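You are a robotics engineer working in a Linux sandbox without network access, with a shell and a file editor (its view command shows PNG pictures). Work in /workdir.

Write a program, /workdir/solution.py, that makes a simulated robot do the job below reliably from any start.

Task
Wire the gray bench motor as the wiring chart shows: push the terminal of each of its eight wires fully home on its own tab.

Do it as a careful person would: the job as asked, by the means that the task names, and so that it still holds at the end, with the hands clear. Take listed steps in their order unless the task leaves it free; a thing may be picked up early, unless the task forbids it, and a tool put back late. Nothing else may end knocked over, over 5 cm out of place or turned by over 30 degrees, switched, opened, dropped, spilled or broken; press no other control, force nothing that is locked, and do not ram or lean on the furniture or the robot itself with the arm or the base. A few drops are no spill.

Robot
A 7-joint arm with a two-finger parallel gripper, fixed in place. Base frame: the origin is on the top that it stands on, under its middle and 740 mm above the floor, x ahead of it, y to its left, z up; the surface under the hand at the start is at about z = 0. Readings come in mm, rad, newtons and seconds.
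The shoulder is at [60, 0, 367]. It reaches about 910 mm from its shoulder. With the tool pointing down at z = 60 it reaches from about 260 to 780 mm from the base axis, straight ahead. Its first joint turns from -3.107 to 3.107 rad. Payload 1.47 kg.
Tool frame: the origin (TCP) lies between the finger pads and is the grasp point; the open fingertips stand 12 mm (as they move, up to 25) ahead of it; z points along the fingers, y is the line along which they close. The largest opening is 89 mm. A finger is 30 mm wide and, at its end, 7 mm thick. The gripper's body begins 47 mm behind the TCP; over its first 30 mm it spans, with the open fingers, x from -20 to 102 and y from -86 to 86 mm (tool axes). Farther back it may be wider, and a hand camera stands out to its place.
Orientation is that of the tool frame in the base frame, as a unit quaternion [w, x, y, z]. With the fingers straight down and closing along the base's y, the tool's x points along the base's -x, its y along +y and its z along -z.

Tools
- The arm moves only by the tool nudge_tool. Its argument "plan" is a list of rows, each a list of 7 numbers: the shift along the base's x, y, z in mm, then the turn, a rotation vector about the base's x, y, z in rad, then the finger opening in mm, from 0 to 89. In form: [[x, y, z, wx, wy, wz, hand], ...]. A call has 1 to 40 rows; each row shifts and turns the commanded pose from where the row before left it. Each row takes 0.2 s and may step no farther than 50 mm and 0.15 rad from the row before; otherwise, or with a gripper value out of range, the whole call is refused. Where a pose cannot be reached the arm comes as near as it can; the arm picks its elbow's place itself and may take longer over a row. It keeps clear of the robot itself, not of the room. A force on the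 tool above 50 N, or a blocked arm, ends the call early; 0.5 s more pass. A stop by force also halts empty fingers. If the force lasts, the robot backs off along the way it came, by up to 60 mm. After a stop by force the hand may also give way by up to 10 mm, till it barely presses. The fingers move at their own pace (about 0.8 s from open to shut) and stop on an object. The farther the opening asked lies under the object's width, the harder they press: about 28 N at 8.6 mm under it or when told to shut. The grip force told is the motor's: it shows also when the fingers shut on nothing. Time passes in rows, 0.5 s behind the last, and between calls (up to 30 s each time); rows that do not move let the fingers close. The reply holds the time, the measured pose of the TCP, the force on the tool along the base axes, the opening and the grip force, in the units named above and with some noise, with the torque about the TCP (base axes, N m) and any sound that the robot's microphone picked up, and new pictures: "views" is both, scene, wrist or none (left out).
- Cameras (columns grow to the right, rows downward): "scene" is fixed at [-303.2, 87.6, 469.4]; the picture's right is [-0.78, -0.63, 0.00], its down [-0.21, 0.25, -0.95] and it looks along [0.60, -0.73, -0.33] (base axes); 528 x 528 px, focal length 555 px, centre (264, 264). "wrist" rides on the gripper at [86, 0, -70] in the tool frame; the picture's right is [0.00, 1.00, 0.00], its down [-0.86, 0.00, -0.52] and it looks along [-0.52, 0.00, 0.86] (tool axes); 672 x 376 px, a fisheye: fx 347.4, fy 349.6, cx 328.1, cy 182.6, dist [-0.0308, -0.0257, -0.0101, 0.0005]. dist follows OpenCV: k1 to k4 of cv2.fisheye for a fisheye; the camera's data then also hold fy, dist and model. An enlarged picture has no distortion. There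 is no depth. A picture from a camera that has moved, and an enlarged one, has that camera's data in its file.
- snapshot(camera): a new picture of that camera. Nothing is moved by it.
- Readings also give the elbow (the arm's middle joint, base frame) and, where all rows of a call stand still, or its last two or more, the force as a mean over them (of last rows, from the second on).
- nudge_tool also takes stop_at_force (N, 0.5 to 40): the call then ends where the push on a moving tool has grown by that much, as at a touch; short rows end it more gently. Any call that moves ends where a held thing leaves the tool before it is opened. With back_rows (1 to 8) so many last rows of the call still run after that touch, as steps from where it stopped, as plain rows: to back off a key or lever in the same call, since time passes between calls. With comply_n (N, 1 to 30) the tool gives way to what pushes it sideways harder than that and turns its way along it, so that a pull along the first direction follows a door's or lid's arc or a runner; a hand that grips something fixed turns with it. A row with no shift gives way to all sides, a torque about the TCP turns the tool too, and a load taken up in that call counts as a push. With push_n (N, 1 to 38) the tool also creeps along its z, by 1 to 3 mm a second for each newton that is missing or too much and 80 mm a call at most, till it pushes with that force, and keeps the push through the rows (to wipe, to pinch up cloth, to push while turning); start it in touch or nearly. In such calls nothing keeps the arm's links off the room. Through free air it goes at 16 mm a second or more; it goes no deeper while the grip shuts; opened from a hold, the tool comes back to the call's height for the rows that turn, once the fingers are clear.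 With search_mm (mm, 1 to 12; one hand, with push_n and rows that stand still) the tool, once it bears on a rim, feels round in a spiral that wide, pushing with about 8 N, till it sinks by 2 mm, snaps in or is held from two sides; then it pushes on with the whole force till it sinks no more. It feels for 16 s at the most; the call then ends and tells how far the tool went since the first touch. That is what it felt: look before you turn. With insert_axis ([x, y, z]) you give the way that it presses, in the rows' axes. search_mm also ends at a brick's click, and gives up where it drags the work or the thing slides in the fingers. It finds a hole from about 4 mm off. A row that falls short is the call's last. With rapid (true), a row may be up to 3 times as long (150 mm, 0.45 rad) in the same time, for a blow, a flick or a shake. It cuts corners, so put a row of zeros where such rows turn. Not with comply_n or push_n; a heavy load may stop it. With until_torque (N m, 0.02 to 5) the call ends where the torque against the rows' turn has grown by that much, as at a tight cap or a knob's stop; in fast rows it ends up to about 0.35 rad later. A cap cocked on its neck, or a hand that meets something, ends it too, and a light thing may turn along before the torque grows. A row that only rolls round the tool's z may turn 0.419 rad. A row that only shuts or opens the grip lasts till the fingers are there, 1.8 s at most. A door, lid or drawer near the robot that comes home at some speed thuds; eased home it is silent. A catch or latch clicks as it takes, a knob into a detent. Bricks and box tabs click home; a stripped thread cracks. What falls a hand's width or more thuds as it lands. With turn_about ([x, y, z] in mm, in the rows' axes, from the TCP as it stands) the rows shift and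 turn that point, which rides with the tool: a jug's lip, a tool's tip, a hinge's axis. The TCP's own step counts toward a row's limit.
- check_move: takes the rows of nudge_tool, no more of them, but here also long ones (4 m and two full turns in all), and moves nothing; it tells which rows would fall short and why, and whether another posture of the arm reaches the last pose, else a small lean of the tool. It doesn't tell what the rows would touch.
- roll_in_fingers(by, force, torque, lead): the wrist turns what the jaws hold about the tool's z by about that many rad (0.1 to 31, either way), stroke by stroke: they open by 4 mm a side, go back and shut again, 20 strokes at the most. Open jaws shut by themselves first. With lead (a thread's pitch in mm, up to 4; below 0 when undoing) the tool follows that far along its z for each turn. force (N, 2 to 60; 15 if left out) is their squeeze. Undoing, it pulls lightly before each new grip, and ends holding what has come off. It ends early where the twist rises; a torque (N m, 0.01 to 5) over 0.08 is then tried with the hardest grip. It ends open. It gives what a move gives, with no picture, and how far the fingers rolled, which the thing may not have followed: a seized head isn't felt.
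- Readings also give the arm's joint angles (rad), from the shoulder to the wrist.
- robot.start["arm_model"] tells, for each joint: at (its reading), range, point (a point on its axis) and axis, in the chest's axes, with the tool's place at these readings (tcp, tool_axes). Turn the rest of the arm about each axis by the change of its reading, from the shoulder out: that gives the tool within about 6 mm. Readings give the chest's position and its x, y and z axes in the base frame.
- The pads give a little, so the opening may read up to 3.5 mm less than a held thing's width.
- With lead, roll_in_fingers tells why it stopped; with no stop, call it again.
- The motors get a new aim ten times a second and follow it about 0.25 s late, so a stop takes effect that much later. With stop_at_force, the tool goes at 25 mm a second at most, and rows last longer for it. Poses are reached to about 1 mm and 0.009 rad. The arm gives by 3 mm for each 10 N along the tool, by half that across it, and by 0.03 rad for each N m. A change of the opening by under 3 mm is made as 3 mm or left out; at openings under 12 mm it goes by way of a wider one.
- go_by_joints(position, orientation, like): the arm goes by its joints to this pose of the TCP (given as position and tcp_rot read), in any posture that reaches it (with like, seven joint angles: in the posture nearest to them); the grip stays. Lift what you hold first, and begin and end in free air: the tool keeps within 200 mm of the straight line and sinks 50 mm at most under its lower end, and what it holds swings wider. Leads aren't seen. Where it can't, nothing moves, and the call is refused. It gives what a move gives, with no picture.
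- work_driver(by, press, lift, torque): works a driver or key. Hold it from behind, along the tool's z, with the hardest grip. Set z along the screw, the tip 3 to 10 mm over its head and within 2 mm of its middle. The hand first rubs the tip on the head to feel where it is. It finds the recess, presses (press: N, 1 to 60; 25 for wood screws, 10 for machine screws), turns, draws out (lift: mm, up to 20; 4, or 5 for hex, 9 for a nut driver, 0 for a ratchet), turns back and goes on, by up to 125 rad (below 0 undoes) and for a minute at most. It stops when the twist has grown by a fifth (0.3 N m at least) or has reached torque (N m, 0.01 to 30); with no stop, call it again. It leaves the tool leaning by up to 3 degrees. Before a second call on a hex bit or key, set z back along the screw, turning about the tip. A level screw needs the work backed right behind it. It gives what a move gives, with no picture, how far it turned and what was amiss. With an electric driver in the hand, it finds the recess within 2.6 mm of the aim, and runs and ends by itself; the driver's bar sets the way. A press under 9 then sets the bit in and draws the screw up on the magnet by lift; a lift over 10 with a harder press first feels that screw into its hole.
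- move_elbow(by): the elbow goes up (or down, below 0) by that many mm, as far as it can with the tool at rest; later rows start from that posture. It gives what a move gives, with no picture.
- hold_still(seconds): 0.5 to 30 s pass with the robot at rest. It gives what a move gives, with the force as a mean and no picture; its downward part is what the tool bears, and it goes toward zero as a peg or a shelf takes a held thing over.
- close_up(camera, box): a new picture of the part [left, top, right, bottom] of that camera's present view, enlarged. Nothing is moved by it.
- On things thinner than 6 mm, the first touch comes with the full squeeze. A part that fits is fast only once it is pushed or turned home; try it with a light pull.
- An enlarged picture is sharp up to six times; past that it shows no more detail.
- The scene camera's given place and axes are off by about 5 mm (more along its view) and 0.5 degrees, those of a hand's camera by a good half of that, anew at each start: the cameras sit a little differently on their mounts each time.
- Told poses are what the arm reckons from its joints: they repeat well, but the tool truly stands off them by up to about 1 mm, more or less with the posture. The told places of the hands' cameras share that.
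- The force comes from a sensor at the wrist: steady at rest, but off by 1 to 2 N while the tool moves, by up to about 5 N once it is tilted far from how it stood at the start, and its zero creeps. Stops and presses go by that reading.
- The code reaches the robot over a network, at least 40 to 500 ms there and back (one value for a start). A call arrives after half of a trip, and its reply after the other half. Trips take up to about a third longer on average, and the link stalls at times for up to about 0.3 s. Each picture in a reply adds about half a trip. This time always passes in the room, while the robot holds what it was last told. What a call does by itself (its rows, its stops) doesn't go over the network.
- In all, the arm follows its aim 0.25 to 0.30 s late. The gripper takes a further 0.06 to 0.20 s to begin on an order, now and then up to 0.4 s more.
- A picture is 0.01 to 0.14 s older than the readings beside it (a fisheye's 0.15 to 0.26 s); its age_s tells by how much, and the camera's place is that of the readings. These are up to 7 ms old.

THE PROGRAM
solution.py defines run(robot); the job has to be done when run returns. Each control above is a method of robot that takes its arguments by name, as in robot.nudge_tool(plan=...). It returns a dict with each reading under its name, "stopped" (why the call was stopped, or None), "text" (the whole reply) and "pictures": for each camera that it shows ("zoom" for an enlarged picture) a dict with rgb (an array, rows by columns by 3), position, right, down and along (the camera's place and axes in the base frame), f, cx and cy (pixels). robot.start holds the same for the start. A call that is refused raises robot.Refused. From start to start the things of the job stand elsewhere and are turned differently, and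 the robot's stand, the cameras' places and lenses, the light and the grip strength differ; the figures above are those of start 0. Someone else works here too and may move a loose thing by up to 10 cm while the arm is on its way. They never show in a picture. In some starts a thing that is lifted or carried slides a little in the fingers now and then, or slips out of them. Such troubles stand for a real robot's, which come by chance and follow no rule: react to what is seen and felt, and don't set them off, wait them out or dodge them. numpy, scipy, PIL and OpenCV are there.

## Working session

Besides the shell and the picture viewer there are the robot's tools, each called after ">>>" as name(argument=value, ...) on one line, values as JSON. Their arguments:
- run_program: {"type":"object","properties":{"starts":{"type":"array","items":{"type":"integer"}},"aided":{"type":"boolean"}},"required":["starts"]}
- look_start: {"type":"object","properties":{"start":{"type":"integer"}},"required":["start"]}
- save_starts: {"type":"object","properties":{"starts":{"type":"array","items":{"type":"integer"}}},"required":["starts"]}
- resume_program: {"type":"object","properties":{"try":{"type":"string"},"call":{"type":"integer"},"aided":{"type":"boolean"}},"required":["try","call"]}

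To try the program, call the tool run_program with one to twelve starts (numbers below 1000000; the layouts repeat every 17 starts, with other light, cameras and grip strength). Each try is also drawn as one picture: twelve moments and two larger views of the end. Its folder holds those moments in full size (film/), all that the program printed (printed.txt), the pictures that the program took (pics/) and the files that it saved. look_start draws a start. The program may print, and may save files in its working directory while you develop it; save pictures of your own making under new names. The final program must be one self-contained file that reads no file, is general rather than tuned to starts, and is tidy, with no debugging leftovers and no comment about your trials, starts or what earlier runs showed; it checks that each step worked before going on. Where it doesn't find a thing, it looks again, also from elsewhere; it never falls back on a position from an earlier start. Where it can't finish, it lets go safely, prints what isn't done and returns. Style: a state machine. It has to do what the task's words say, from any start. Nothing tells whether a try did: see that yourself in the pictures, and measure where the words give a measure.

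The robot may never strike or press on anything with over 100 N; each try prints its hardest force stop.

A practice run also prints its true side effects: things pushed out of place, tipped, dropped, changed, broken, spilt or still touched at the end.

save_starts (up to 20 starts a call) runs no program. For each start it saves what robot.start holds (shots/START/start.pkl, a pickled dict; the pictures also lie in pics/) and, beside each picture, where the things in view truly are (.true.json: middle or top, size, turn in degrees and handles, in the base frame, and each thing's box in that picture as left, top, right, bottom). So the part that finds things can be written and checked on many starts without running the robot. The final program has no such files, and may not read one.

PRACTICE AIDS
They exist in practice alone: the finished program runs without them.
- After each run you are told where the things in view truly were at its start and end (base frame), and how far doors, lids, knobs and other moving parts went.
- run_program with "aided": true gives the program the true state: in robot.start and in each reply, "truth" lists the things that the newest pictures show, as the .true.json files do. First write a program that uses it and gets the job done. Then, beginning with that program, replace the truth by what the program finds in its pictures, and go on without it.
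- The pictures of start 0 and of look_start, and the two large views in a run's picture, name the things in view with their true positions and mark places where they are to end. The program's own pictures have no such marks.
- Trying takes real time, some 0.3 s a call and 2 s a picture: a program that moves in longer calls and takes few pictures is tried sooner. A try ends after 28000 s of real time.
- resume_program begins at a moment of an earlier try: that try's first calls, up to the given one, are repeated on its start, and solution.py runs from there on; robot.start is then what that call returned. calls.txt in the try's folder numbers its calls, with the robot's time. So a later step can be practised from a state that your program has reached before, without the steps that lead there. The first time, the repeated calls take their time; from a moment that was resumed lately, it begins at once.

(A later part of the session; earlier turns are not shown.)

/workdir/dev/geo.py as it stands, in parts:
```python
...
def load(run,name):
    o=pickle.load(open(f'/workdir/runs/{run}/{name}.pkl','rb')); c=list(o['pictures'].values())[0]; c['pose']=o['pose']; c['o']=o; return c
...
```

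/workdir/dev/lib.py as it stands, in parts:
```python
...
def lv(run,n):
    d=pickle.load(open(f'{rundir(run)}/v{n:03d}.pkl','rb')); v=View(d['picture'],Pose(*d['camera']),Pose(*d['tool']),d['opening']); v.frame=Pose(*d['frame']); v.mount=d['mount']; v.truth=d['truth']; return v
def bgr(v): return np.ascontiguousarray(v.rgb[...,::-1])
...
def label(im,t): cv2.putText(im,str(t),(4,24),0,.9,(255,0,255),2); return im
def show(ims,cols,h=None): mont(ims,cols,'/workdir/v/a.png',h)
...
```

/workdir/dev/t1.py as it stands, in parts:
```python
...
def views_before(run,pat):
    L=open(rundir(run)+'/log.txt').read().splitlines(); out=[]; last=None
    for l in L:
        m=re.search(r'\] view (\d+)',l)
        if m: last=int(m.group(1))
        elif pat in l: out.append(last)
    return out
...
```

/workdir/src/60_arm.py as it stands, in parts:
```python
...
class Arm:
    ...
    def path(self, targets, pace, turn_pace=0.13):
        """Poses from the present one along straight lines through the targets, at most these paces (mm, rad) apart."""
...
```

```bash
cd /workdir; cat src/20_motor.py src/30_colours.py src/40_terminals.py src/90_run.py
```

```text
# ---------------------------------------------------------------- finding the motor

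def wire_fans(views):
    """Places on the table where thin lines of several wire colours lie together, the likeliest first."""
    cell, cells = 15.0, 120
    seen = np.zeros((3, cells, cells), np.float32)
    for view in views:
        rgb = cv2.GaussianBlur(view.rgb.astype(np.float32), (0, 0), 0.6) + 8
        for channel, lead in enumerate((1.9, 1.12, 1.35)):
            mask = (rgb[..., channel] > lead * np.delete(rgb, channel, 2).max(2)).astype(np.uint8)
            wide = cv2.dilate(cv2.erode(mask, disc(3)), disc(12))
            places = view.on_level(np.argwhere(mask > wide)[:, ::-1] + 0.5, 2.0)
            index = np.floor(places[:, :2] / cell + cells / 2).astype(int)
            index = index[((index >= 0) & (index < cells)).all(1)]
            seen[channel, index[:, 1], index[:, 0]] = 1
    nearby = [cv2.filter2D(layer, -1, disc(150 / cell).astype(np.float32)) for layer in seen]
    score = cv2.GaussianBlur(np.prod(np.clip(nearby, 0.5, np.reshape([8, 40, 30], (3, 1, 1))), axis=0), (0, 0), 3)
    places = (peaks(score, 12, 20, 3) - cells / 2) * cell
    return [place for place in places if 250 < np.linalg.norm(place) < 760]


def brassiness(view):
    rgb = view.rgb.astype(np.float32)
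    return (rgb[..., 0] + rgb[..., 1]) / 2 - rgb[..., 2]


def brass_spots(view, scale):
    """How much each pixel looks like the middle of a brass piece of a tab's size."""
    smooth = cv2.GaussianBlur(brassiness(view), (0, 0), 2.2 * scale)
    size = 2 * int(7.5 * scale) + 1
    spots = cv2.morphologyEx(smooth, cv2.MORPH_TOPHAT, np.ones((size, size), np.uint8))
    return np.where(view.covered(view.hand()), 0, spots).astype(np.float32)


def find_board(view):
    """The motor frame from the pattern of the tabs in a picture taken from above, or None."""
    scale = view.picture['f'] / (view.camera.p[2] - TABS[:, 2].mean())
    spots = peaks(brass_spots(view, scale), 8 * scale, 14, 90)
    best, best_score = None, 5.0
    for left, right in ((0, 3), (0, 2), (1, 3), (4, 6), (5, 7)):
        places = view.on_level(spots, TABS[left, 2])
        spans = np.linalg.norm(places[:, None] - places[None], axis=2)
        for i, j in np.argwhere(abs(spans / (TABS[left, 1] - TABS[right, 1]) - 1) < 0.07):
            R = turn('z', bearing(places[i] - places[j]) - 90)
            frame = Pose((places[i] + places[j] - R @ (TAB_MIDDLES[left] + TAB_MIDDLES[right])) / 2, R)
            if frame.inverse()(view.camera.p)[0] > -20:
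                continue
            misses = np.linalg.norm(view.project(frame(TAB_MIDDLES))[:, None] - spots, axis=2).min(1) / scale
            score = np.exp(-(misses / 3.5) ** 2).sum()
            if score > best_score:
                best, best_score = frame, score
    note('find_board', round(best_score, 2), len(spots))  #DEV
    return best


class Calibration:
    """Fits the motor frame and the error of the wrist camera's mount to the outlines of tabs and fingers."""

    SOLIDS = [shape + foot for foot in TABS for shape in (TAB_PLATE, TAB_BLADE)]
    # Expected sizes of the unknowns: frame shift and turn, mount shift and turn, swelling of outlines.
    SPREAD = np.array([30, 30, 0.3, 0.001, 0.001, 0.2, 4, 4, 6, 0.015, 0.015, 0.015, 0.3])

    def __init__(self, frame):
        self.first_guess = frame
        self.unknowns = np.zeros(13)
        self.told, self.edges, self.fingers = [], [], []

    @property
    def frame(self):
        return self.first_guess.varied(self.unknowns[:6])

    @property
    def mount(self):
        return self.unknowns[6:12]

    def _corrected(self, told):
        back = self.frame.inverse()
        return View(told.picture, back @ told.camera.varied(self.mount), back @ told.tool, told.opening)

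    def _measure(self, told, reach, shift=0.0):
        view = self._corrected(told)
        points, normals = outline(view, self.SOLIDS, [TAB_STRAP, *view.hand()], gap=2.0)
        scale = view.scale(TABS.mean(0))
        pixels, slope = falling_edges(brassiness(view), view.project(points) + shift, normals, reach * scale)
        sharp = slope > 6
        return points[sharp], normals[sharp] / scale, pixels[sharp]

    def _misses(self, unknowns):
        back = self.first_guess.varied(unknowns[:6]).inverse()
        return [edge_misses(told, back @ told.camera.varied(unknowns[6:12]), *edges) + unknowns[12]
                for told, edges in zip(self.told, self.edges)]

    def _solve(self):
        def residuals(unknowns):
            fingers = [4 * softened(edge_misses(told, told.camera.varied(unknowns[6:12]), *edges), 0.3)
                       for told, edges in self.fingers]
            return np.concatenate([*(softened(misses, 0.15) for misses in self._misses(unknowns)),
                                   *fingers, unknowns / self.SPREAD])
        self.unknowns = least_squares(residuals, self.unknowns, x_scale=self.SPREAD, max_nfev=25).x

    def add_board(self, told):
        """Takes in a view, posed as the robot told it; returns whether the tabs were found in it."""
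        view = self._corrected(told)
        scale = view.scale(TABS.mean(0))
        steps = np.arange(-16, 16.1, 0.5) * scale
        shifts = np.stack(np.meshgrid(steps, steps), -1).reshape(-1, 1, 2)
        match = np.sqrt(sample(brass_spots(view, scale), view.project(TAB_MIDDLES) + shifts)).sum(1)
        before = self.unknowns
        self.told.append(told)
        self.edges.append(self._measure(told, 2.0, shifts[match.argmax()]))
        for reach in (1.2, 0.6):
            self._solve()
            self.edges[-1] = self._measure(told, reach)
        self._solve()
        misses = abs(self._misses(self.unknowns)[-1])
        note('calib', len(misses), np.round([np.median(abs(m)) for m in self._misses(self.unknowns)], 3), np.round(self.unknowns * np.r_[1, 1, 1, 57.3, 57.3, 57.3, 1, 1, 1, 57.3, 57.3, 57.3, 1], 2))  #DEV
        if (misses < 0.25).sum() > max(60, 0.6 * len(misses)):
            return True
        del self.told[-1], self.edges[-1]
        self.unknowns = before
        return False

    def add_fingers(self, views):
        """Takes in views of the nearly shut fingers before several backgrounds; returns whether they were found."""
        told = View(views[-1].picture, views[-1].tool.inverse() @ views[-1].camera,
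                    opening=np.mean([view.opening for view in views]))
        brightest = np.max([view.rgb.mean(2) for view in views], axis=0)
        half = told.opening / 2
        flanks = [([15, side * (half + 7.2), z], [side, 0]) for side in (1, -1) for z in np.linspace(14, 20, 12)]
        tips = [([15, side * (half + y), 23.7], [0, -1]) for side in (1, -1) for y in np.linspace(3.8, 5.8, 12)]
        points, normals = (np.array(part, float) for part in zip(*flanks, *tips))
        scale = told.scale(points[0])
        pixels, slope = falling_edges(-brightest, told.project(points, told.camera.varied(self.mount)),
                                      normals, 2.0 * scale)
        sharp = slope > 5
        self.fingers.append((told, (points[sharp], normals[sharp] / scale, pixels[sharp])))
        self._solve()
        note('fingers', sharp.sum(), edge_misses(told, told.camera.varied(self.mount), *self.fingers[-1][1])[::6], np.round([np.median(abs(m)) for m in self._misses(self.unknowns)], 3), np.round(self.unknowns * np.r_[1, 1, 1, 57.3, 57.3, 57.3, 1, 1, 1, 57.3, 57.3, 57.3, 1], 2))  #DEV
        return sharp.mean() > 0.5


# ---------------------------------------------------------------- the chart and its colours

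def read_swatches(view):
    """The paper's colour and those of the chart's eight patches in the order of TABS, or None."""
    smooth = cv2.GaussianBlur(view.rgb.astype(np.float32), (0, 0), 1.0)
    contrast = cv2.morphologyEx(smooth, cv2.MORPH_GRADIENT, disc(1)).max(2)
    count, labels, stats, middles = cv2.connectedComponentsWithStats((contrast < 12).astype(np.uint8), connectivity=4)
    patches = []
    for label in np.nonzero((stats[:, 4] > 600) & (stats[:, 4] < 12000))[0]:
        sides = cv2.minAreaRect(np.argwhere(labels == label).astype(np.float32))[1]
        if stats[label, 4] > 0.85 * sides[0] * sides[1] and max(sides) < 1.7 * min(sides):
            patches.append(label)
    patches = [label for label in patches if 0.6 < stats[label, 4] / np.median(stats[patches, 4]) < 1.6]
    if len(patches) != len(TABS):
        return None
    rays = view.rays(middles[patches])
    leftward, upward = (rays[:, 1:] / rays[:, :1]).T
    order = [k for row in np.argsort(upward).reshape(2, 4) for k in sorted(row, key=lambda k: -leftward[k])]
    inside = np.isin(labels, patches).astype(np.uint8)
    paper = np.median(smooth[cv2.dilate(inside, disc(12)) > cv2.dilate(inside, disc(5))], axis=0)
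    return paper, np.array([np.median(smooth[labels == patches[k]], axis=0) for k in order])


class Palette:
    """Tells for each pixel whose tab's colour it has."""

    TABLE = len(TABS)

    def __init__(self, paper, swatches, table):
        self.white = paper / paper.mean()
        paints, table = swatches / paper * 190, table / self.white
        shades = [(self.TABLE, table * light * [warmth, 1, 1 / warmth])
                  for light in (0.2, 0.3, 0.45, 0.6, 0.8, 1.0, 1.3) for warmth in (0.97, 1.01, 1.05)]
        shades += [(self.TABLE, np.hypot(table, glare)) for glare in (70, 110)]
        for tab, paint in enumerate(paints):
            looks = [np.hypot(paint, gloss) for gloss in (0, 25, 45, 65)]
            looks += [paint * light * [warmth, 1, 1 / warmth] for light in (0.5, 0.7, 1.0) for warmth in (1.0, 1.1)]
            looks += [np.sqrt(np.maximum(paint ** 2 - 45 ** 2, 0.3 * paint ** 2)) * light for light in (0.75, 1.0, 1.25)]
            shades += [(tab, look * share + 0.8 * table * (1 - share)) for look in looks for share in (1.0, 0.8, 0.6)]
        self.owners = np.array([owner for owner, _ in shades], np.uint8)
        self.tree = cKDTree(self._tones(np.array([shade for _, shade in shades])))
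        self.vivid = np.nonzero(np.linalg.norm(self._tones(paints)[:, :2], axis=1) > 0.65)[0]
        self.dark = np.nonzero(paints.max(1) < 135)[0]

    @staticmethod
    def _tones(rgb):
        level = np.log(rgb + 12)
        return np.stack([level[..., 0] - level[..., 1], level[..., 2] - level[..., 1], 0.3 * level.max(-1)], -1)

    @lru_cache(maxsize=8)
    def labels(self, view):
        smooth = cv2.GaussianBlur(view.rgb.astype(np.float32), (0, 0), 0.8)
        labels = self.owners[self.tree.query(self._tones(smooth / self.white))[1]]
        # The blurred rim of a vivid thing looks like one of the dull colours.
        vivid = np.isin(labels, self.vivid).astype(np.uint8)
        labels[cv2.dilate(vivid, disc(2)) > vivid] = self.TABLE
        return labels

    def masks(self, view, tab, scale):
        """The pixels of a tab's colour, made whole where another wire runs across, and those of the other colours."""
        labels = self.labels(view)
        own, foreign = (labels == tab).astype(np.uint8), ((labels != tab) & (labels != self.TABLE)).astype(np.uint8)
        own |= foreign & cv2.morphologyEx(own, cv2.MORPH_CLOSE, disc(2.5 * scale))
        own = cv2.morphologyEx(own, cv2.MORPH_CLOSE, disc(0.9 * scale))
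        return own, foreign & ~own


# ---------------------------------------------------------------- finding terminals and wires

class Contours:
    """The edges in one view, whatever their colours."""

    def __init__(self, view, near):
        self.view, self.scale = view, view.scale(near)
        self.figure = 1.6 * np.log(cv2.GaussianBlur(view.rgb.astype(np.float32), (0, 0), 1.2) + 25)

    def edges(self, pose, reach):
        """The terminal's outline in its own frame, its normals, and where and how sharply the picture has it."""
        points, normals = outline(self.view, [pose(SLEEVE), pose(BARREL)], self.view.hand(), 0.6 * self.scale)
        pixels, slope = falling_edges(self.figure, self.view.project(points), normals, reach * self.scale)
        return pose.inverse()(points), normals / self.scale, pixels, slope > 0.035

    def agreement(self, pose):
        """The share of the terminal's outline that is in the picture."""
        points, _, pixels, sharp = self.edges(pose, 1.0)
        close = np.linalg.norm(self.view.project(pose(points)) - pixels, axis=1) < 1.0 + 0.3 * self.scale
        return (close & sharp).sum() / max(len(close), 40)


class Silhouette(Contours):
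    """The pixels of one colour in one view."""

    def __init__(self, view, near, palette, tab):
        super().__init__(view, near)
        own, foreign = palette.masks(view, tab, self.scale)
        self.mask = cv2.GaussianBlur(own.astype(np.float32), (0, 0), 1.0)
        self.foreign = cv2.morphologyEx(foreign, cv2.MORPH_OPEN, disc(0.7 * self.scale))
        # The shaded sides of a dark thing show no colour, so its outline is taken from the brightness.
        self.figure = view.rgb[..., 1].astype(np.float32) / -90 if tab in palette.dark else self.mask

    def edges(self, pose, reach):
        """The outline as far as no other wire hides it."""
        edges = super().edges(pose, reach)
        shown = sample(self.foreign, self.view.project(pose(edges[0]))) < 0.5
        return [part[shown] for part in edges]

    def agreement(self, pose):
        """The share of the terminal's outline that is in the picture, times the share that has its colour."""
        inside = pose([[x, y, 0] for x in (1, 4, 7, 10) for y in (-2, 2)] + [[x, 0, 0] for x in (-8, -5)])
        colour = sample(np.maximum(self.mask, 0.6 * self.foreign), self.view.project(inside))
        return super().agreement(pose) * colour.mean()


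# How far a fit may go from its guess: shifts, then turns (rad), along the terminal's own axes.
ANY_POSE = np.array([20, 20, 20, 1.0, 1.0, 1.0])
LYING_POSE = np.array([20, 20, 0.02, 0.002, 0.002, 1.0])
RAISED_POSE = np.array([20, 20, 0.05, 0.02, 0.05, 1.0])
SEATED_POSE = np.array([3, 1, 1, 0.02, 0.2, 0.2])


def fit_terminal(silhouettes, guess, spread, reaches=(3.0, 2.0, 1.2, 0.8)):
    """The pose near the guess that fits the silhouettes best, and how well it agrees with them (0 to 1)."""
    unknowns, spread = np.zeros(7), np.r_[spread, 0.7]
    for reach in reaches:
        edges = [silhouette.edges(guess.varied(unknowns), reach) for silhouette in silhouettes]

        def residuals(values):
            back = guess.varied(values).inverse()
            misses = [edge_misses(seen.view, back @ seen.view.camera, *edge)[sharp] + values[6] / seen.scale
                      for seen, (*edge, sharp) in zip(silhouettes, edges)]
            return np.r_[softened(np.concatenate(misses), reach / 4), 0.5 * values / spread]
        unknowns = least_squares(residuals, unknowns, x_scale=[1, 1, 1, 0.1, 0.1, 0.1, 1], max_nfev=12).x
    pose = guess.varied(unknowns)
    return pose, float(np.mean([silhouette.agreement(pose) for silhouette in silhouettes]))


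def lying(place, heading):
    """The pose of a terminal flat on the table."""
    return Pose([place[0], place[1], HALF_HEIGHT], turn('z', heading))


def attitude(terminal):
    """A terminal's heading, the rise of its mouth, and its roll; upside down is as good as upright."""
    heading, dip, roll = Rotation.from_matrix(terminal.R).as_euler('ZYX', degrees=True)
    return heading, -dip, wrapped(2 * roll) / 2


def is_flat(terminal):
    """Whether a fitted pose differs from lying flat by no more than the fit's noise."""
    _, rise, roll = attitude(terminal)
    return abs(rise) < 4.5 and abs(roll) < 12 and terminal.p[2] < HALF_HEIGHT + 2.6


class Survey:
    """What lies on a stretch of bench: the places that have one colour in all of several views."""

    STEP = 2.0
    # Points that a terminal with the start of its wire covers, and points beside it that stay free.
    COVERED = [[x, y, 0] for x in (0, 5, 11) for y in (-3.5, 3.5)] + [[x, 0, 0] for x in range(-21, -2, 3)]
    FREE = [[x, y, 0] for x in (-12, -8) for y in (-6.5, 6.5)] + [[x, y, 0] for x in (18, 21) for y in (-3, 0, 3)]

    def __init__(self, views, palette, region):
        self.views, self.palette = views, palette
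        spans = [np.arange(low, high, self.STEP) for low, high in zip(region[0], [*region[-1][:2], 106])]
        self.grid = np.stack(np.meshgrid(*spans, indexing='ij'), -1) + self.STEP / 2
        colours, sightings = np.full(self.grid.shape[:3], 255, np.uint8), 0
        for view in views:
            masks = [palette.masks(view, tab, view.scale(region.mean(0)))[0] for tab in range(len(TABS))]
            bits = sum(cv2.dilate(mask, disc(1)) << tab for tab, mask in enumerate(masks))
            bits[view.covered(view.hand() + [corners(box) for box in MOTOR_BOXES], 6)] = 255
            pixels = np.clip(view.project(self.grid) + 1, 0, [view.width + 1, view.height + 1]).astype(int)
            bits = np.pad(bits, 1, constant_values=255)[pixels[..., 1], pixels[..., 0]]
            colours, sightings = colours & bits, sightings + (bits != 255)
        self.filled = [((colours >> tab) & 1 == 1) & (sightings >= 2) for tab in range(len(TABS))]
        self.points = [self.grid[filled] for filled in self.filled]

    def narrow(self, view):
        """Drops the places that a further view shows to be empty."""
        shown = (self.palette.labels(view) != Palette.TABLE) | view.covered(view.hand(), 6)
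        self.points = [points[sample(shown, view.project(points), 1.0) > 0] for points in self.points]

    def terminal(self, tab):
        """The pose of the loose terminal of this tab's colour, or None, and how well the pictures agree with it."""
        bulk = ndimage.uniform_filter(self.filled[tab].astype(np.float32), (5, 5, 3))
        best, best_agreement = None, 0.4
        for _ in range(4):
            if bulk.max() < 0.5:
                break
            thickest = self.grid[np.unravel_index(bulk.argmax(), bulk.shape)]
            lump = np.linalg.norm(self.grid - thickest, axis=-1) < 12
            sleeve = self.grid[lump & (bulk > 0.85 * bulk.max())].mean(0)
            bulk[lump] = 0
            silhouettes = [Silhouette(view, sleeve, self.palette, tab) for view in self.views]
            for guess, spread, handicap in self._guesses(silhouettes, sleeve):
                pose, agreement = fit_terminal(silhouettes, guess, spread)
                if agreement - handicap > best_agreement:
                    best, best_agreement = pose, agreement - handicap
                if best_agreement > 0.72:
                    return best, best_agreement
        return best, best_agreement

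    def _guesses(self, silhouettes, sleeve):
        """Rough poses of a terminal whose sleeve is about here, each with the freedom and handicap of its fit."""
        def likeliest(places, pitches):
            turns = [turn('z', heading) @ turn('y', pitch) for heading in range(0, 360, 10) for pitch in pitches]
            poses = [Pose(place, R) @ Pose([-5, 0, 0]) for place in places for R in turns]
            points = np.array([pose(self.COVERED + self.FREE) for pose in poses])
            shown = sum(sample(silhouette.mask, silhouette.view.project(points)) for silhouette in silhouettes)
            return poses[int(np.argmax(shown @ np.r_[np.ones(len(self.COVERED)), -np.ones(len(self.FREE))]))]

        if sleeve[2] < 10:
            yield likeliest(lattice((-6, 6, -6, 6, 0, 0), 3) + [*sleeve[:2], HALF_HEIGHT], [0]), LYING_POSE, 0.0
        raised = likeliest(lattice((-3, 3, -3, 3, 0, 0), 3) + sleeve, [0, -25, 25, 50, 75])
        for roll in (0, 60, -60):
            yield raised @ Pose(R=turn('x', roll)), ANY_POSE, 0.2

    def refine(self, tab, terminal, view):
        """A terminal's pose from a further, closer view, or None if it is no longer there."""
        silhouettes = [Silhouette(seen, terminal.p, self.palette, tab) for seen in (*self.views, view)]
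        free, free_overall = fit_terminal(silhouettes, terminal, ANY_POSE)
        flat, flat_overall = fit_terminal(silhouettes, lying(free.p, attitude(free)[0]), LYING_POSE)
        pose, agreement = fit_terminal(silhouettes[-1:], flat, LYING_POSE)
        raised, raised_agreement = fit_terminal(silhouettes[-1:], free, RAISED_POSE)
        note('close look', pose.p, np.round(attitude(pose)[0], 1), pose.p - terminal.p, np.round([agreement, flat_overall], 2), 'free', raised.p, np.round(attitude(raised)), np.round([raised_agreement, free_overall], 2))  #DEV
        if not is_flat(free) and raised_agreement + free_overall / 2 > agreement + flat_overall / 2 + 0.03:
            pose, agreement = raised, raised_agreement
        return pose if agreement > 0.4 else None


def cross_edges(from_behind):
    """Four points on each of the edges that run across a terminal, as far as they are seen from this end."""
    def line(x, z, places=(-4, -1.5, 1.5, 4)):
        return [[x, y, z] for y in places]

    def rim(*angles):
        return [turn('x', angle) @ [-HALF_LENGTH, 0, 3.2] for angle in angles]
    edges = [line(HALF_LENGTH, HALF_HEIGHT), line(2.5, HALF_HEIGHT), rim(-45, -30, 30, 45)]
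    if from_behind:
        return edges + [line(-2.5, -3.1, (-4.2, -3.7, 3.7, 4.2)), rim(130, 145, 215, 230)]
    return edges + [line(HALF_LENGTH, -HALF_HEIGHT), line(-2.1, HALF_HEIGHT)]


def measure_hold(view, hold):
    """How a terminal that should be at this pose in the tool frame really sits there, or None if it is not seen.

    Between the flat pads it can only slide and swivel about the place where they pinch it.
    """
    guess = view.tool @ hold
    scale = view.scale(guess.p)
    slopes = ndimage.gaussian_filter(np.log(view.rgb + 20.0), (0.15 * scale, 0.15 * scale, 0), order=(1, 0, 0))
    sharpness = np.linalg.norm(slopes, axis=2) * scale
    sharpness = sharpness ** 2 / (sharpness ** 2 + 0.3 ** 2)
    marks = np.reshape(cross_edges(guess.inverse()(view.camera.p)[0] < 0), (-1, 3))
    plain = lattice((4.5, 12, -3, 3, HALF_HEIGHT, HALF_HEIGHT), 1.5)
    slides, fits = lattice((-8, 8, 0, 0, -2, 2), 0.25) * [1, 1, 2], []
    squared = -round(attitude(hold)[2])
    for pitch, roll in itertools.product(range(-40, 41, 2), {0, -5, 5, -10, 10, squared, squared // 2}):
        swivel = Pose([-1, 0, 0], turn('x', roll) @ turn('y', pitch)) @ Pose([1, 0, 0])
        shown, stray = (sample(sharpness, view.project(guess(swivel(points) + slides[:, None]))).mean(1)
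                        for points in (marks, plain))
        scores = shown - 0.5 * stray - abs(slides) @ [0.01, 0, 0.05] - 0.004 * (abs(pitch) + abs(roll))
        fits.append((scores.max(), shown[scores.argmax()], swivel.shifted(slides[scores.argmax()])))
    _, agreement, change = max(fits, key=lambda fit: fit[0])
    note('agreement', round(agreement, 2), change.p, np.round(attitude(change)[1:]))  #DEV
    return hold @ change if agreement > 0.52 else None


def measure_seat(views, home):
    """The pose of a terminal that should sit at home on its tab, or None if it is not there."""
    contours = [Contours(view, home.p) for view in views]
    mouth, best, best_agreement = Pose([HALF_LENGTH, 0, 0]), None, 0.42
    for out, yaw, pitch in itertools.product((0, 2.5, 5), (0, -9, 9), (0, -9, 9)):
        guess = home @ mouth @ Pose([-out, 0, 0], turn('z', yaw) @ turn('y', pitch)) @ mouth.inverse()
        pose, agreement = fit_terminal(contours, guess, SEATED_POSE, (1.5, 1.0, 0.6))
        if agreement > best_agreement + 0.03:
            best, best_agreement = pose, agreement
        if best_agreement > 0.7:
            break
    note('seat', home.p, best and (best.p - home.p, np.round(attitude(best), 1)), round(best_agreement, 2))  #DEV
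    return best


def run(robot):
    Job(robot).run()
```

```bash
cd /workdir; cat dev/build.sh dev/devtail.py dev/lg.sh dev/tr.py dev/lib.py dev/pl.py dev/t1.py dev/e_common.py dev/e1.py; ls runs | tail -20; df -h /workdir | tail -1
```

```text
#!/bin/bash
# build.sh dev [extra.py] | final
cd /workdir
if [ "$1" = final ]; then cat src/*.py | grep -v '#DEV' > solution.py; else cat src/*.py dev/devtail.py $2 > solution.py; fi
python -m py_compile solution.py && wc -l solution.py


# ---- development wrapper
import pickle as _pk, traceback as _tb, time as _tm
_LOG = open('log.txt', 'w', buffering=1)
_ST = dict(n=0, job=None, calls=0)
np.set_printoptions(suppress=True, precision=2, linewidth=200)
def note(*a):
    j = _ST['job']
    print(f"[{j.arm.reading['time_s'] if j else 0:.0f}s c{_ST['calls']}]", *a, file=_LOG)
class _Rec:
    def __init__(s, r): s._r = r; s.start = r.start; s.Refused = r.Refused; s.truth = r.start.get('truth')
    def __getattr__(s, k):
        f = getattr(s._r, k)
        def g(**kw):
            o = f(**kw); _ST['calls'] += 1
            if o.get('truth') and o.get('pictures'): s.truth = o['truth']
            if k == 'nudge_tool' and _ST['job']:
                a = _ST['job'].arm; a.reading = o; P = a.pose
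                print(f"   c{_ST['calls']} n{len(kw['plan'])} w{kw['plan'][-1][6]:.0f}", P.p.round(1), f"yaw{bearing(-P.R[:,0]):.1f} tilt{np.degrees(np.arcsin(-P.R[2,0])):.1f}", 'F', a.force.round(1), o['width'], o['grip_force'], "j%.1f,%.1f,%.1f,%.1f"%tuple(o['joint angles'][k] for k in (2,4,5,6)), o.get('heard') or '', (o['stopped'] or '')[:70], file=_LOG)
            return o
        return g
_view = Arm.zoom
def _rview(self, points):
    v = _view(self, points); _ST['n'] += 1; picture = v.picture
    _pk.dump(dict(picture=picture, camera=(v.camera.p, v.camera.R), tool=(v.tool.p, v.tool.R), opening=v.opening, frame=(self.frame.p, self.frame.R), mount=self.mount, truth=self.robot.truth), open(f"v{_ST['n']:03d}.pkl", 'wb'))
    note('view', _ST['n'])
    return v
Arm.zoom = _rview
def run(robot):
    j = Job(_Rec(robot)); _ST['job'] = j
    try:
        (DEVMAIN if 'DEVMAIN' in globals() else Job.run)(j)
    except Exception:
        note(_tb.format_exc()); print(_tb.format_exc()[-600:])
    note('END cpu', _tm.process_time())
_NAMES='yellow brown red orange black white blue green'.split()
def dev_truth(j, view):
    t=[t for t in (j.robot.truth or []) if t['name']==_NAMES[j.tab]+' spade terminal']
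    if not t: return None
    return 'TRUE', (j.arm.frame @ view.tool).inverse()(t[0]['centre']), t[0]['tilt']
def dev_look(j):
    v=j.arm.look(j.arm.pose(corners((-32, 25, -40, 40, 15, 28)))); note('devlook', dev_truth(j, v))
#!/bin/bash
# compact log
grep '^\[' /workdir/runs/$1/log.txt | grep -v '\] eye\|\] view\|elbow\|calib\|== survey\|== choose\|== approach\|== lift\|== carry\|== push\|== release\|== pick\|== withdraw\|loose {' | sed 's/np.int64//g; s/array//g; s/  */ /g; s/^\[[0-9]*s /[/' | cut -c1-${2:-170}
import sys; sys.path.insert(0,'/workdir/dev')
from lib import *
# print changes of the true terminal poses view by view
import os
for run in sys.argv[1:]:
    last={}; n=1; F=None
    while os.path.exists(f'{rundir(run)}/v{n:03d}.pkl'):
        v=lv(run,n); n+=1
        if not v.truth or abs(v.frame.p).sum()==0: continue
        F=F or true_frame(things(int(run.split('start')[1])))
        o=[]
        for t in v.truth:
            if 'spade' in t['name']:
                k=t['name'].split()[0]; s=np.r_[F.inverse()(t['centre']),wrapped(t['yaw']+90-bearing(F.R[:,0])),t['tilt']]
                if k in last and (abs(s-last[k])>[1.5,1.5,1.5,3.5,3.5] if s[2]<40 else abs(s-last[k])>[.5,.5,.5,1.5,1.5]).any(): o.append(f"{k}({','.join('%g'%round(x,1) for x in s)})"); last[k]=s
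                last.setdefault(k,s)
        if o: print(n-1,*o)
import glob,sys,pickle,json
sys.path.insert(0,'/workdir/dev')
from mont import mont
def note(*a): print(*a)
for _f in sorted(glob.glob('/workdir/src/[0-8]*.py')): exec(compile(open(_f).read(),_f,'exec'))
np.set_printoptions(suppress=True,precision=2,linewidth=170)
def cam_pose(c): return Pose(c['position'],np.stack([c['right'],c['down'],c['along']],1))
def true_frame(things):
    T={t['name']:t for t in things}
    w=np.array(max(T['white motor wire']['corners'],key=lambda p:p[2])); r=np.array(max(T['yellow motor wire']['corners'],key=lambda p:p[2]))
    H=round((bearing(w-r)-90)/90)*90; R=turn('z',H); o=w-R@[4.5,82.5,0]; o[2]=0
    return Pose(o,R)
def things(s):
    L=[]
    for f in glob.glob(f'/workdir/shots/{s%17}/pics/*.true.json'): L+=json.load(open(f))['things']
    return L
def rundir(r): return glob.glob(f'/workdir/runs/{r}')[0]
def lv(run,n):
    d=pickle.load(open(f'{rundir(run)}/v{n:03d}.pkl','rb')); v=View(d['picture'],Pose(*d['camera']),Pose(*d['tool']),d['opening']); v.frame=Pose(*d['frame']); v.mount=d['mount']; v.truth=d['truth']; return v
def bgr(v): return np.ascontiguousarray(v.rgb[...,::-1])
def dots(im,px,col=(255,0,255),r=0):
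    for p in np.reshape(px,(-1,2)): cv2.circle(im,(int(p[0]),int(p[1])),r,col,-1)
    return im
def label(im,t): cv2.putText(im,str(t),(4,24),0,.9,(255,0,255),2); return im
def show(ims,cols,h=None): mont(ims,cols,'/workdir/v/a.png',h)
NAMES='yellow brown red orange black white blue green'.split()
COLS=np.array([(0,220,220),(40,60,120),(0,0,255),(0,140,255),(0,0,0),(255,255,255),(255,0,0),(0,180,0),(170,170,170)],np.uint8)
def paint(l): return COLS[l]
def plan(S):
    im=np.full((672,672,3),170,np.uint8)
    for k,P in enumerate(S.points):
        c=tuple(int(x) for x in COLS[k]); dots(im,np.stack([336+2*P[:,1],460+2*P[:,0]],1),c,1); dots(im,np.stack([336+2*P[:,1],668-2*P[:,2]],1),c,1)
    return im
import sys; sys.path.insert(0,'/workdir/dev')
from sv2 import *
import time
class FakeArm(Arm):
    def __init__(s,frame): s.frame=frame
def job_at(run,n):
    V=[lv(run,k) for k in range(n-2,n+1)]; j=Job.__new__(Job); j.arm=FakeArm(V[0].frame); j.palette=palette_of(run); j.bench=Survey(V,j.palette,BENCH)
    j.seated={t for t in range(8) if truth_of(V[-1],t)[0] is not None and np.linalg.norm(truth_of(V[-1],t)[0]-seat(t).p)<3}
    j.loose={t:j.bench.terminal(t)[0] for t in range(8) if t not in j.seated}; j.loose={t:p for t,p in j.loose.items() if p}
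    j.tries=Counter(); j.moves=Counter(); j.failures=Counter(); return j
if __name__=='__main__':
    for run in sys.argv[1:]:
        j=job_at(run,views_before(run,'loose {')[0]); print(run)
        for t in WIRING_ORDER:
            t0=time.time(); T=j.loose[t]; g=j.best_grasp(t,True); free=lies_free(T,t,obstacles(j.wired_before(t)),(0,5,-5)); u=under_loops(T)
            print(' ',NAMES[t],T.p[:2].round(),g and (round(g.cost),g.opening,g.hold.p.round(1),g.tool.R[:2,2].round(2)),free,round(u),round(time.time()-t0,1))
            if not g or t>3 and (not free or u>0):
                j.plan(t,False); j.hold=j.grasp.hold; j.resting_tool(); print('    ',round(time.time()-t0,1))
import sys; sys.path.insert(0,'/workdir/dev')
from lib import *
import re
def views_before(run,pat):
    L=open(rundir(run)+'/log.txt').read().splitlines(); out=[]; last=None
    for l in L:
        m=re.search(r'\] view (\d+)',l)
        if m: last=int(m.group(1))
        elif pat in l: out.append(last)
    return out
if __name__=='__main__':
    run=sys.argv[1]; ns=views_before(run,sys.argv[2])
    show([label(bgr(lv(run,n)),n) for n in ns],int(sys.argv[3]),int(sys.argv[4]))

def t_all(j):
    j.robot.snapshot(camera='wrist'); return {t['name']:t for t in j.robot.truth}
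def t_frame(j):
    T={t['name']:t for t in j.robot.truth}
    w=np.array(max(T['white motor wire']['corners'],key=lambda p:p[2])); r=np.array(max(T['yellow motor wire']['corners'],key=lambda p:p[2]))
    H=round((bearing(w-r)-90)/90)*90; R=turn('z',H); o=w-R@[4.5,82.5,0]; o[2]=0
    return Pose(o,R)
def t_term(j,T,name,near):
    t=T[name+' spade terminal']; p=j.arm.frame.inverse()(t['centre']); h=t['yaw']+90-bearing(j.arm.frame.R[:,0]); h=wrapped(2*h,2*near)/2
    return Pose(p,turn('z',h)),f"({p[0]:.0f},{p[1]:.0f},{p[2]:.0f}) h{h:.0f} t{t['tilt']} top{t['foot_top_z'][1]:.0f}"

def DEVMAIN(j):
    r=j.robot; a=j.arm
    a.frame=Pose([259.5-0.3,-505.5+0.3,-0.2]); a.mount=np.array([0.1,1.1,-3.3,-0.33/57.3,-0.14/57.3,-0.18/57.3])
    def tr(*names):
        T=t_all(j)
        for n in names: note(n,t_term(j,T,n,0)[1])
    def looks():
        for p in (Pose([-20,0,190],facing(0,-15)),Pose([-60,-50,150],facing(35)),Pose([-60,60,150],facing(-35)),Pose([30,5,215],facing(0,-25))):
            a.move(p,opening=89); a.look(BOARD+corners((-25,0,0,0,0,0)))
        a.move(Pose([-60,0,190],facing(0)))
    looks()
    for tab,name,pull in ((2,'red',0),(1,'brown',1)):
        j.tab=tab; j.hold=Pose([-12,0,22.3],facing(0)); h=j.home
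        a.move(h.shifted([-8,0,90]),opening=19); a.move(h.shifted([-8,0,0]),h.shifted([-1,0,0]),careful=True,pace=5)
        tr(name); a.grip(0); tr(name)
        if not pull: note(j.press()); tr(name)
        else:
            for k in range(14):
                a.nudge([-2,0,0],4)
                if a.pose.p[0]<h.p[0]-4: break
            tr(name)
        j.release(); tr(name)
    looks()
015_start3
015_start6
015_start9
016_start0
016_start10
016_start15
016_start4
016_start6
016_start9
017_start6
018_start7
019_start0
019_start10
019_start15
019_start2
019_start6
019_start9
020_start10
021_start0
022_start0
/dev/vda        252G  3.6G   78G   5% /
```

```bash
cd /workdir; cut -c1-400 runs/020_start10/log.txt | head -40; cat dev/sv2.py; dev/lg.sh 019_start6 | head -120
```

```text
   c6 n3 w34 [321.  164.9  76.4] yaw60.4 tilt17.9 F [ 0.   0.4 -0.4] 33.6 0.0 j1.2,0.9,-0.4,1.7  
[84s c6] END cpu 0.749183514
import sys; sys.path.insert(0,'/workdir/dev')
from lib import *
from t1 import views_before
from multiprocessing import Pool
def palette_of(run):
    n=views_before(run,'== survey')[0]; m=views_before(run,'== read_chart')[0]
    return Palette(*read_swatches(lv(run,n)),np.median(lv(run,m).rgb.reshape(-1,3),axis=0))
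def truth_of(v,tab):
    t=[t for t in v.truth if t['name']==NAMES[tab]+' spade terminal']
    return (v.frame.inverse()(t[0]['centre']),t[0]) if t else (None,None)
def one(a):
    run,n=a; V=[lv(run,k) for k in range(n-2,n+1)]; S=Survey(V,palette_of(run),BENCH); out=[]; ag=[]
    for tab in range(8):
        p,t=truth_of(V[-1],tab)
        if p is None: continue
        seated=np.linalg.norm(p-seat(tab).p)<3
        g,S.agreement=S.terminal(tab)
        if seated:
            if g and np.linalg.norm(g.p-p)>6: out.append(f'{run[4:]} v{n} {tab} GHOST {g.p.round()} {np.round(attitude(g))} {S.agreement:.2f}')
        elif not g: out.append(f'{run[4:]} v{n} {tab} MISSED {p.round()} t{t["tilt"]}')
        elif np.linalg.norm(g.p-p)>3.5 or abs(attitude(g)[2])>15 and t['foot_top_z'][1]<8: out.append(f'{run[4:]} v{n} {tab} OFF {p.round()} {g.p.round()} {np.round(attitude(g))} {S.agreement:.2f}')
        else: ag.append(S.agreement)
    return out,ag
if __name__=='__main__':
    step=int(sys.argv[1]); jobs=[(r,n) for r in sys.argv[2:] for n in views_before(r,'loose {')[::step]]
    A=[]
    for o,ag in Pool(2).imap(one,jobs):
        A+=ag
        for l in o: print(l)
    print(len(A),np.percentile(A,[0,2,10,50,90]))
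[c0] == find_motor None
[c5] find_board 7.9 35
[c24] fingers 48 [ 0.16 0.16 0.11 0.11 0.06 0.06 -0.01 -0.02] [0.08 0.09 0.18 0.11] [-0.13 -3.68 -0. 0.01 0.02 -0.37 -2.55 -2.7 -3.52 -0.32 -0.11 0.15 -0.03]
[c26] == read_chart None
[c38] plan 4 False 200 ('sides', 2, (17), ([ 4.5, 0. , 22.3]), ([0., 0.]))
[c42] close look [-80.53 39.24 3.29] -95.5 [ 0.08 -1.13 -0. ] [0.96 0.89] free [-80.53 39.49 2.86] [-96. -1. -0.] [0.97 0.89]
[c42] plan 4 False inf ('sides', 2, (17), ([ 4.5, -0. , 22.3]), ([0., 0.]))
[c48] down [-0.02 0.17 -0.14]
[c49] == set_down 4
[c49] rest [-94. 48. 3.3] -100
[c51] == let_go 4
[c63] plan 6 False 200 ('sides', 1, (17), ([-4.5, 0. , 22.3]), ([0., 0.]))
[c67] close look [-127.49 -32.49 3.3 ] 91.3 [ 0.4 -0.54 -0. ] [0.9 0.87] free [-127.54 -32.28 2.84] [92. 1. 1.] [0.9 0.86]
[c67] plan 6 False inf ('sides', 1, (17), ([-4.5, -0. , 22.3]), ([0., 0.]))
[c73] down [-0.32 -0.05 -0.15]
[c74] == set_down 6
[c74] rest [-148. -30. 3.3] 92
[c76] == let_go 6
[c88] plan 2 True 170 ('sides', 47, (17), ([-12. , 0. , 24.7]), ([0.16, 0.01]))
[c92] close look [-47.01 -53.4 3.3 ] 94.8 [-0. -0.33 -0. ] [0.93 0.96] free [-47.03 -53.73 3.7 ] [95. 0. -2.] [0.93 0.96]
[c92] plan 2 True inf ('sides', 41, (17), ([-12. , -0. , 24.7]), ([0.16, 0.01]))
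[c97] down [-0.37 -0.55 1.57]
[c109] plan 2 True 170 ('sides', 125, (17), ([-12. , 0. , 24.7]), ([0.16, 0.01]))
[c113] close look [-46.81 -53.25 3.3 ] 94.8 [ 0.05 -0.16 -0. ] [0.89 0.94] free [-46.78 -53.32 3.27] [95. 1. -3.] [0.89 0.94]
[c113] plan 2 True inf ('sides', 125, (17), ([-12. , -0. , 24.7]), ([0.16, 0.01]))
[c118] down [-0.57 -0.01 2.47]
[c130] plan 2 True 170 ('sides', 221, (17), ([-12. , 0. , 24.7]), ([0.16, 0.01]))
[c130] plan 2 False 230 ('ends', 64, 35.0, ([ 9.8, 0. , 23.9]), ([0.21, 0.02]))
[c134] close look [-47.96 -52.35 3.3 ] 95.7 [-0.89 0.57 -0. ] [0.94 0.78] free [-47.52 -52.29 2.75] [96. -0. 2.] [0.94 0.8 ]
[c134] plan 2 False inf ('ends', 63, 35.0, ([ 9.8, 0. , 23.9]), ([0.21, 0.02]))
[c138] down [ 0.12 -0.33 0.68]
[c139] == set_down 2
[c139] rest [-118. -54. 3.3] 103
[c141] == let_go 2
[c154] plan 2 True 290 ('sides', 7, (17), ([-12. , 0. , 22.3]), ([0., 0.]))
[c158] close look [-116.23 -54.68 3.3 ] 119.9 [ 0.28 -0.33 -0. ] [0.95 0.91] free [-116.29 -54.8 3.65] [121. -1. 5.] [0.93 0.94]
[c158] plan 2 True inf ('sides', 1, (17), ([-12. , -0. , 22.3]), ([0., 0.]))
[c164] down [ 0.11 -0.11 -0.24]
[c168] agreement 0.79 [120.7 -0.8 1. ] [120.4 0.1 0.2]
[c168] hold [-12. 0. 22.09] [-12.92 -0.9 22.21] 10.4 ('TRUE', ([-12.74, -0.37, 21.83]), 88)
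[c171] agreement 0.76 [-0.1 7.1 -1.4] [-0.2 -0.3 -0.2]
[c171] hold [-12.92 -0.3 22.21] [-12.56 0.28 22.4 ] 10.4 ('TRUE', ([-12.88, 0.53, 22.13]), 96)
[c171] == set_down 2
[c171] rest [-118. -54. 3.3] 120
[c173] == let_go 2
[c185] plan 2 True 410 ('sides', 3, (17), ([-12. , 0. , 22.4]), ([ 0.19, -0.01]))
[c189] close look [-115.37 -53.23 3.3 ] 114.7 [ 0.83 0.29 -3.43] [0.91 0.6 ] free [-115.25 -54.96 6.91] [114. -6. -6.] [0.94 0.89]
[c189] plan 2 True inf ('sides', 1, (17), ([-12. , -0. , 22.2]), ([ 0.14, -0.05]))
[c193] down [ 0.38 -0.29 -0.28]
[c197] agreement 0.76 [113.5 -6.7 -10.2] [113.7 -5.5 -6. ]
[c197] hold [-12. 0. 21.89] [-11.79 -0.82 22.31] 10.8 ('TRUE', ([-13.9 , -0.62, 23.69]), 84)
[c200] agreement 0.88 [ 0.1 0.6 -0.1] [-0.2 -0.1 0.2]
[c200] hold [-11.79 -0.3 22.31] [-13.52 -0.08 22.67] 10.8 ('TRUE', ([-14.22, 0.13, 22.85]), 90)
[c209] pushed True [-0.8 0.06 0.02] pull 3.9 0.1 [ 1.81 -2.3 -1.4 ]
[c223] plan 3 True 170 ('sides', 70, (19), ([-12. , 0. , 22.3]), ([0., 0.]))
[c227] close look [-77.09 -93.39 3.3 ] 87.4 [ 0.31 -0.45 -0. ] [0.72 0.67] free [-77.28 -93.35 3.01] [88. 3. 7.] [0.75 0.75]
[c227] plan 3 True inf ('sides', 52, (17), ([-12. , 0. , 22.3]), ([0., 0.]))
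[c232] down [ 0.4 -0.23 2.78]
[c236] agreement 0.73 [85.8 2.4 0.3] [87.6 -0. 0.2]
[c236] hold [-12. 0. 25.08] [-12.85 -0.49 25.17] 10.8 ('TRUE', ([-12.51, -0. , 24.3 ]), 91)
[c239] agreement 0.8 [-0.4 2. -7.7] [ 0.3 0.2 -0.3]
[c239] hold [-12.85 -0.3 25.17] [-13.02 -0.41 25.14] 10.8 ('TRUE', ([-12.35, 0.27, 24.35]), 88)
[c251] pushed False [-4.35 -0.31 0.12] pull 3.5 0.2 [ 4.31 -3.69 -2.3 ]
[c255] agreement 0.91 [ 1.2 -1.9 4.4] [ 0.1 -0.3 0.1]
[c255] hold [-13.02 -0.3 25.14] [-12.73 -0.12 25.27] 10.8 ('TRUE', ([-12.71, -0.2 , 25.04]), 86)
[c267] pushed False [-3.46 -0.63 -1.55] pull 4.0 0.2 [ 1.81 -2.2 -1.2 ]
[c271] agreement 0.93 [ 0.9 -5.4 0.5] [-0.1 0. 0. ]
[c271] hold [-12.84 -0.26 27.76] [-14.58 0.2 27.44] 10.8 ('TRUE', ([-12.19, 0.72, 24.8 ]), 81)
[c281] pushed True [ 2.47 0.61 -0. ] pull 3.9 0.2 [ 4.51 -4.09 -2.6 ]
[c295] plan 1 True 170 ('sides', 190, (14), ([-12. , 0. , 24.5]), ([-0.16, 0.01]))
[c295] plan 1 False 230 ('sides', 74, (14), ([17.5, 0. , 23.5]), ([ 0.09, -0.01]))
[c299] close look [-79.08 -46.57 3.3 ] 85.8 [ 0.31 -0.42 -0. ] [0.84 0.74] free [-79.04 -46.35 2.87] [86. 0. -0.] [0.84 0.74]
[c299] plan 1 False inf ('sides', 78, (17), ([17.5, 0. , 23.6]), ([ 0.09, -0.01]))
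[c305] down [ 0.22 -0.25 -0.38]
[c306] == set_down 1
[c306] rest [-100. -24. 3.3] 82
[c308] == let_go 1
[c321] plan 1 True 290 ('sides', 1, (17), ([-12. , 0. , 22.3]), ([0., 0.]))
[c325] close look [-99.37 -24.01 3.3 ] 85.4 [ 0.15 -0.73 -0. ] [0.91 0.82] free [-99.43 -23.94 2.98] [86. 1. 3.] [0.91 0.85]
[c325] plan 1 True inf ('sides', 1, (17), ([-12. , 0. , 22.3]), ([0., 0.]))
[c331] down [ 0.22 -0.6 0.06]
[c335] agreement 0.76 [84.8 8.4 4. ] [85.2 0.1 -0.1]
[c335] hold [-12. 0. 22.38] [-13.06 -0.53 21.99] 10.4 ('TRUE', ([-13.44, -0.21, 21.82]), 91)
[c335] == set_down 1
[c335] rest [-100. -24. 3.3] 86
[c337] == let_go 1
[c350] plan 1 True 410 ('sides', 1, (17), ([-12. , 0. , 22.3]), ([0., 0.]))
[c354] close look [-100.11 -24.53 3.3 ] 85.1 [-0.04 -0.55 -0. ] [0.9 0.82] free [-100.15 -24.64 3.19] [85. 2. 1.] [0.91 0.82]
[c354] plan 1 True inf ('sides', 1, (17), ([-12. , 0. , 22.3]), ([0., 0.]))
[c360] down [ 0.72 -0.38 -0.34]
[c364] agreement 0.75 [84.9 1.5 -2. ] [85.4 -0. 0.1]
[c364] hold [-12. 0. 21.96] [-12.35 -0.66 22.01] 10.4 ('TRUE', ([-13.75, -0.12, 21.7 ]), 90)
[c367] agreement 0.86 [0.4 0.4 0.4] [-0.1 -0.2 -0. ]
[c367] hold [-12.35 -0.3 22.01] [-13.07 0.21 22.02] 10.4 ('TRUE', ([-12.77, 0.71, 21.97]), 89)
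[c376] pushed True [-0.11 0.44 -0.08] pull 5.4 0.2 [ 3.7 -1.59 -1.8 ]
[c390] plan 0 True 170 ('sides', 1, (17), ([-12. , 0. , 22.3]), ([0., 0.]))
[c394] close look [-196. -34.39 3.3 ] 86.3 [ 0.32 -0.95 -0. ] [0.95 0.72] free [-196.04 -34. 2.56] [87. 2. 7.] [0.96 0.8 ]
[c394] plan 0 True inf ('sides', 1, (17), ([-12. , 0. , 22.3]), ([0., 0.]))
[c400] down [-0.41 -0.26 -0.18]
[c404] agreement 0.85 [86.2 1.6 0. ] [86. 0.1 0.1]
[c404] hold [-12. 0. 22.14] [-13.22 -0.54 22.68] 10.8 ('TRUE', ([-13.17, -0.88, 21.62]), 90)
[c408] agreement 0.83 [ 1. 0.7 -0.5] [ 0.4 0. -0.3]
[c408] hold [-13.22 -0.3 22.68] [-13.96 0.16 22.68] 10.8 ('TRUE', ([-13.46, 0.09, 21.36]), 88)
[c417] pushed True [ 0.65 0.09 -0.61] pull 4.7 0.2 [ 2.7 -1.29 -1.9 ]
[c431] plan 5 True 170 ('sides', 11, (17), ([ 7.5, -0. , 22.3]), ([0., 0.]))
[c435] close look [-54.53 97.41 3.31] -85.0 [-0.44 -1.23 0. ] [0.95 0.79] free [-54.46 97.03 4.18] [-85. -1. 1.] [0.95 0.86]
[c435] plan 5 True inf ('sides', 11, (17), ([ 7.5, 0. , 22.3]), ([0., 0.]))
[c441] down [-0.19 -0.24 -0.04]
[c445] agreement 0.84 [-85.8 10.8 0.5] [-85.2 0. 0. ]
[c445] hold [ 7.5 0. 22.26] [ 4.1 -0.35 22. ] 10.8 ('TRUE', ([ 6.58, -0.67, 21.8 ]), 90)
[c445] == set_down 5
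[c445] rest [-52. 108. 3.3] -92
[c447] == let_go 5
[c460] plan 5 True 290 ('sides', 8, (19), ([ 7.5, 0. , 22.3]), ([0., 0.]))
[c464] close look [-51.98 104.61 3.3 ] -89.7 [-0.07 -1.41 0. ] [0.95 0.83] free [-51.99 104.32 3.95] [-90. -0. -1.] [0.95 0.86]
[c464] plan 5 True inf ('sides', 8, (19), ([ 7.5, 0. , 22.3]), ([0., 0.]))
[c470] down [ 0.33 -0.24 -0.14]
[c474] agreement 0.86 [-90.1 -0.8 0.8] [-89.7 -0.3 0.2]
[c474] hold [ 7.5 0. 22.13] [ 7.46 -0.88 22.06] 10.8 ('TRUE', ([ 6.02, -0.22, 21.87]), 90)
[c478] agreement 0.92 [-0.5 5.2 0.2] [-0.4 0.1 -0.3]
```

```bash
cd /workdir; ls runs/020_start10; cut -c1-700 runs/020_start10/printed.txt | head -30; tail -8 runs/020_start10/calls.txt | cut -c1-300
```

```text
calls.txt
film
film.png
log.txt
pics
printed.txt
solution.py
time_s: 82.3
position: [320.8, 164.9, 76.5]
tcp_rot: [0.135, -0.497, 0.854, 0.078]
ft_force: [0.3, 0.2, -0.3]
ft_torque: [-0.02, 0.03, 0.0]
width: 33.6
grip_force: 0.0
joint angles: [-0.585, 0.531, 1.19, 2.902, 0.909, -0.415, 1.658]
elbow: [224.9, -50.0, 610.0]
joints allow a turn about the tool's z of: [0.0, -0.175]
chest position: [-0.1, 0.2, 367.1]
chest axes: [[1.0, 0.0, 0.0], [0.0, 1.0, 0.0], [0.0, 0.0, 1.0]]
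[0, -10, 20, 0, 0, 0, 34] 1 {'stopped': None, 'text': "would fall short: row 1 (row 1: the arm would meet the robot's body; short by 23.0 mm and 0.0 rad; another posture of the arm reaches the last pose)", 'would fall short': "row 1 (row 1: the arm would meet the robot's body; short by 23.0 mm and 0.0 rad; another posture of the arm reaches the last pose)"}
[0, 0, 20, 0, 0, 0, 34] 1 {'stopped': None, 'text': "would fall short: row 1 (row 1: the arm would meet the robot's body; short by 20.0 mm and 0.0 rad; another posture of the arm reaches the last pose)", 'would fall short': "row 1 (row 1: the arm would meet the robot's body; short by 20.0 mm and 0.0 rad; another posture of the arm reaches the last pose)"}
[0, 0, 20, 0, 0, 0, 34] 5 {'stopped': None, 'text': "would fall short: row 1, 2, 3, 4, 5 (row 1: the arm would meet the robot's body; short by 20.0 mm and 0.0 rad; another posture of the arm reaches the last pose)", 'would fall short': "row 1, 2, 3, 4, 5 (row 1: the arm would meet the robot's body; short by 20.0 mm and 0.0 rad; another posture of the arm reaches the last pose)"}
[-12, -21, 103, 0, 0, 0, 34] 1 {'stopped': None, 'text': "would fall short: row 1 (row 1: the arm would meet the robot's body; short by 106.0 mm and 0.0 rad; another posture of the arm reaches the last pose)", 'would fall short': "row 1 (row 1: the arm would meet the robot's body; short by 106.0 mm and 0.0 rad; another posture of the arm reaches the last pose)"}
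time_s: 83.9
position: [321.0, 164.9, 76.4]
tcp_rot: [0.135, -0.497, 0.854, 0.078]
ft_force: [0.0, 0.4, -0.4]
ft_torque: [-0.05, 0.0, 0.0]
width: 33.6
grip_force: 0.0
joint angles: [-0.583, 0.532, 1.189, 2.901, 0.909, -0.415, 1.658]
elbow: [224.9, -50.0, 610.0]
out of reach, approached as far as the arm can: row 1 (row 1: the arm would meet the robot's body; short by 18.0 mm and 0.0 rad)
joints allow a turn about the tool's z of: [0.0, -0.175]
chest position: [-0.1, 0.2, 367.1]
chest axes: [[1.0, 0.0, 0.0], [0.0, 1.0, 0.0], [0.0, 0.0, 1.0]]
52 79.5 s nudge_tool
53 82.3 s nudge_tool
54 82.5 s snapshot
55 82.7 s check_move
56 82.8 s check_move
57 82.9 s check_move
58 83.0 s check_move
59 83.9 s nudge_tool
```

```bash
cd /workdir; cat > /tmp/a.py <<'E'
import sys; sys.path.insert(0,'/workdir/dev')
from t1 import *
import os
ns=views_before('019_start6','loose {')
show([label(bgr(lv('019_start6',k)),k) for n in (ns[0],ns[-3]) for k in range(n-2,n+1)],3,420)
for run in sorted(os.listdir('runs')):
    fs=sorted(glob.glob(f'runs/{run}/v*.pkl'))
    if not fs: continue
    first={}; moved={}
    for f in fs:
        try: T=pickle.load(open(f,'rb'))['truth'] or []
        except Exception: continue
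        for t in T:
            if 'spade' in t['name'] or 'wire' in t['name']: continue
            p=np.array(t.get('centre',t.get('top',[0,0,0])),float); first.setdefault(t['name'],p)
            if np.linalg.norm(p-first[t['name']])>1.5: moved[t['name']]=p-first[t['name']]
    print(run,len(fs),len(first),moved)
E
python /tmp/a.py
```

```text
015_start1 15 0 {}
015_start10 15 0 {}
015_start11 15 0 {}
015_start15 15 0 {}
015_start2 15 0 {}
015_start3 15 0 {}
015_start6 15 0 {}
015_start9 15 0 {}
016_start0 35 0 {}
016_start10 20 0 {}
016_start15 104 0 {}
016_start4 35 0 {}
016_start6 94 0 {}
016_start9 11 0 {}
019_start0 93 0 {}
019_start10 15 0 {}
019_start15 90 0 {}
019_start2 92 0 {}
019_start6 105 0 {}
019_start9 11 0 {}
021_start0 26 0 {}
022_start0 8 0 {}
```

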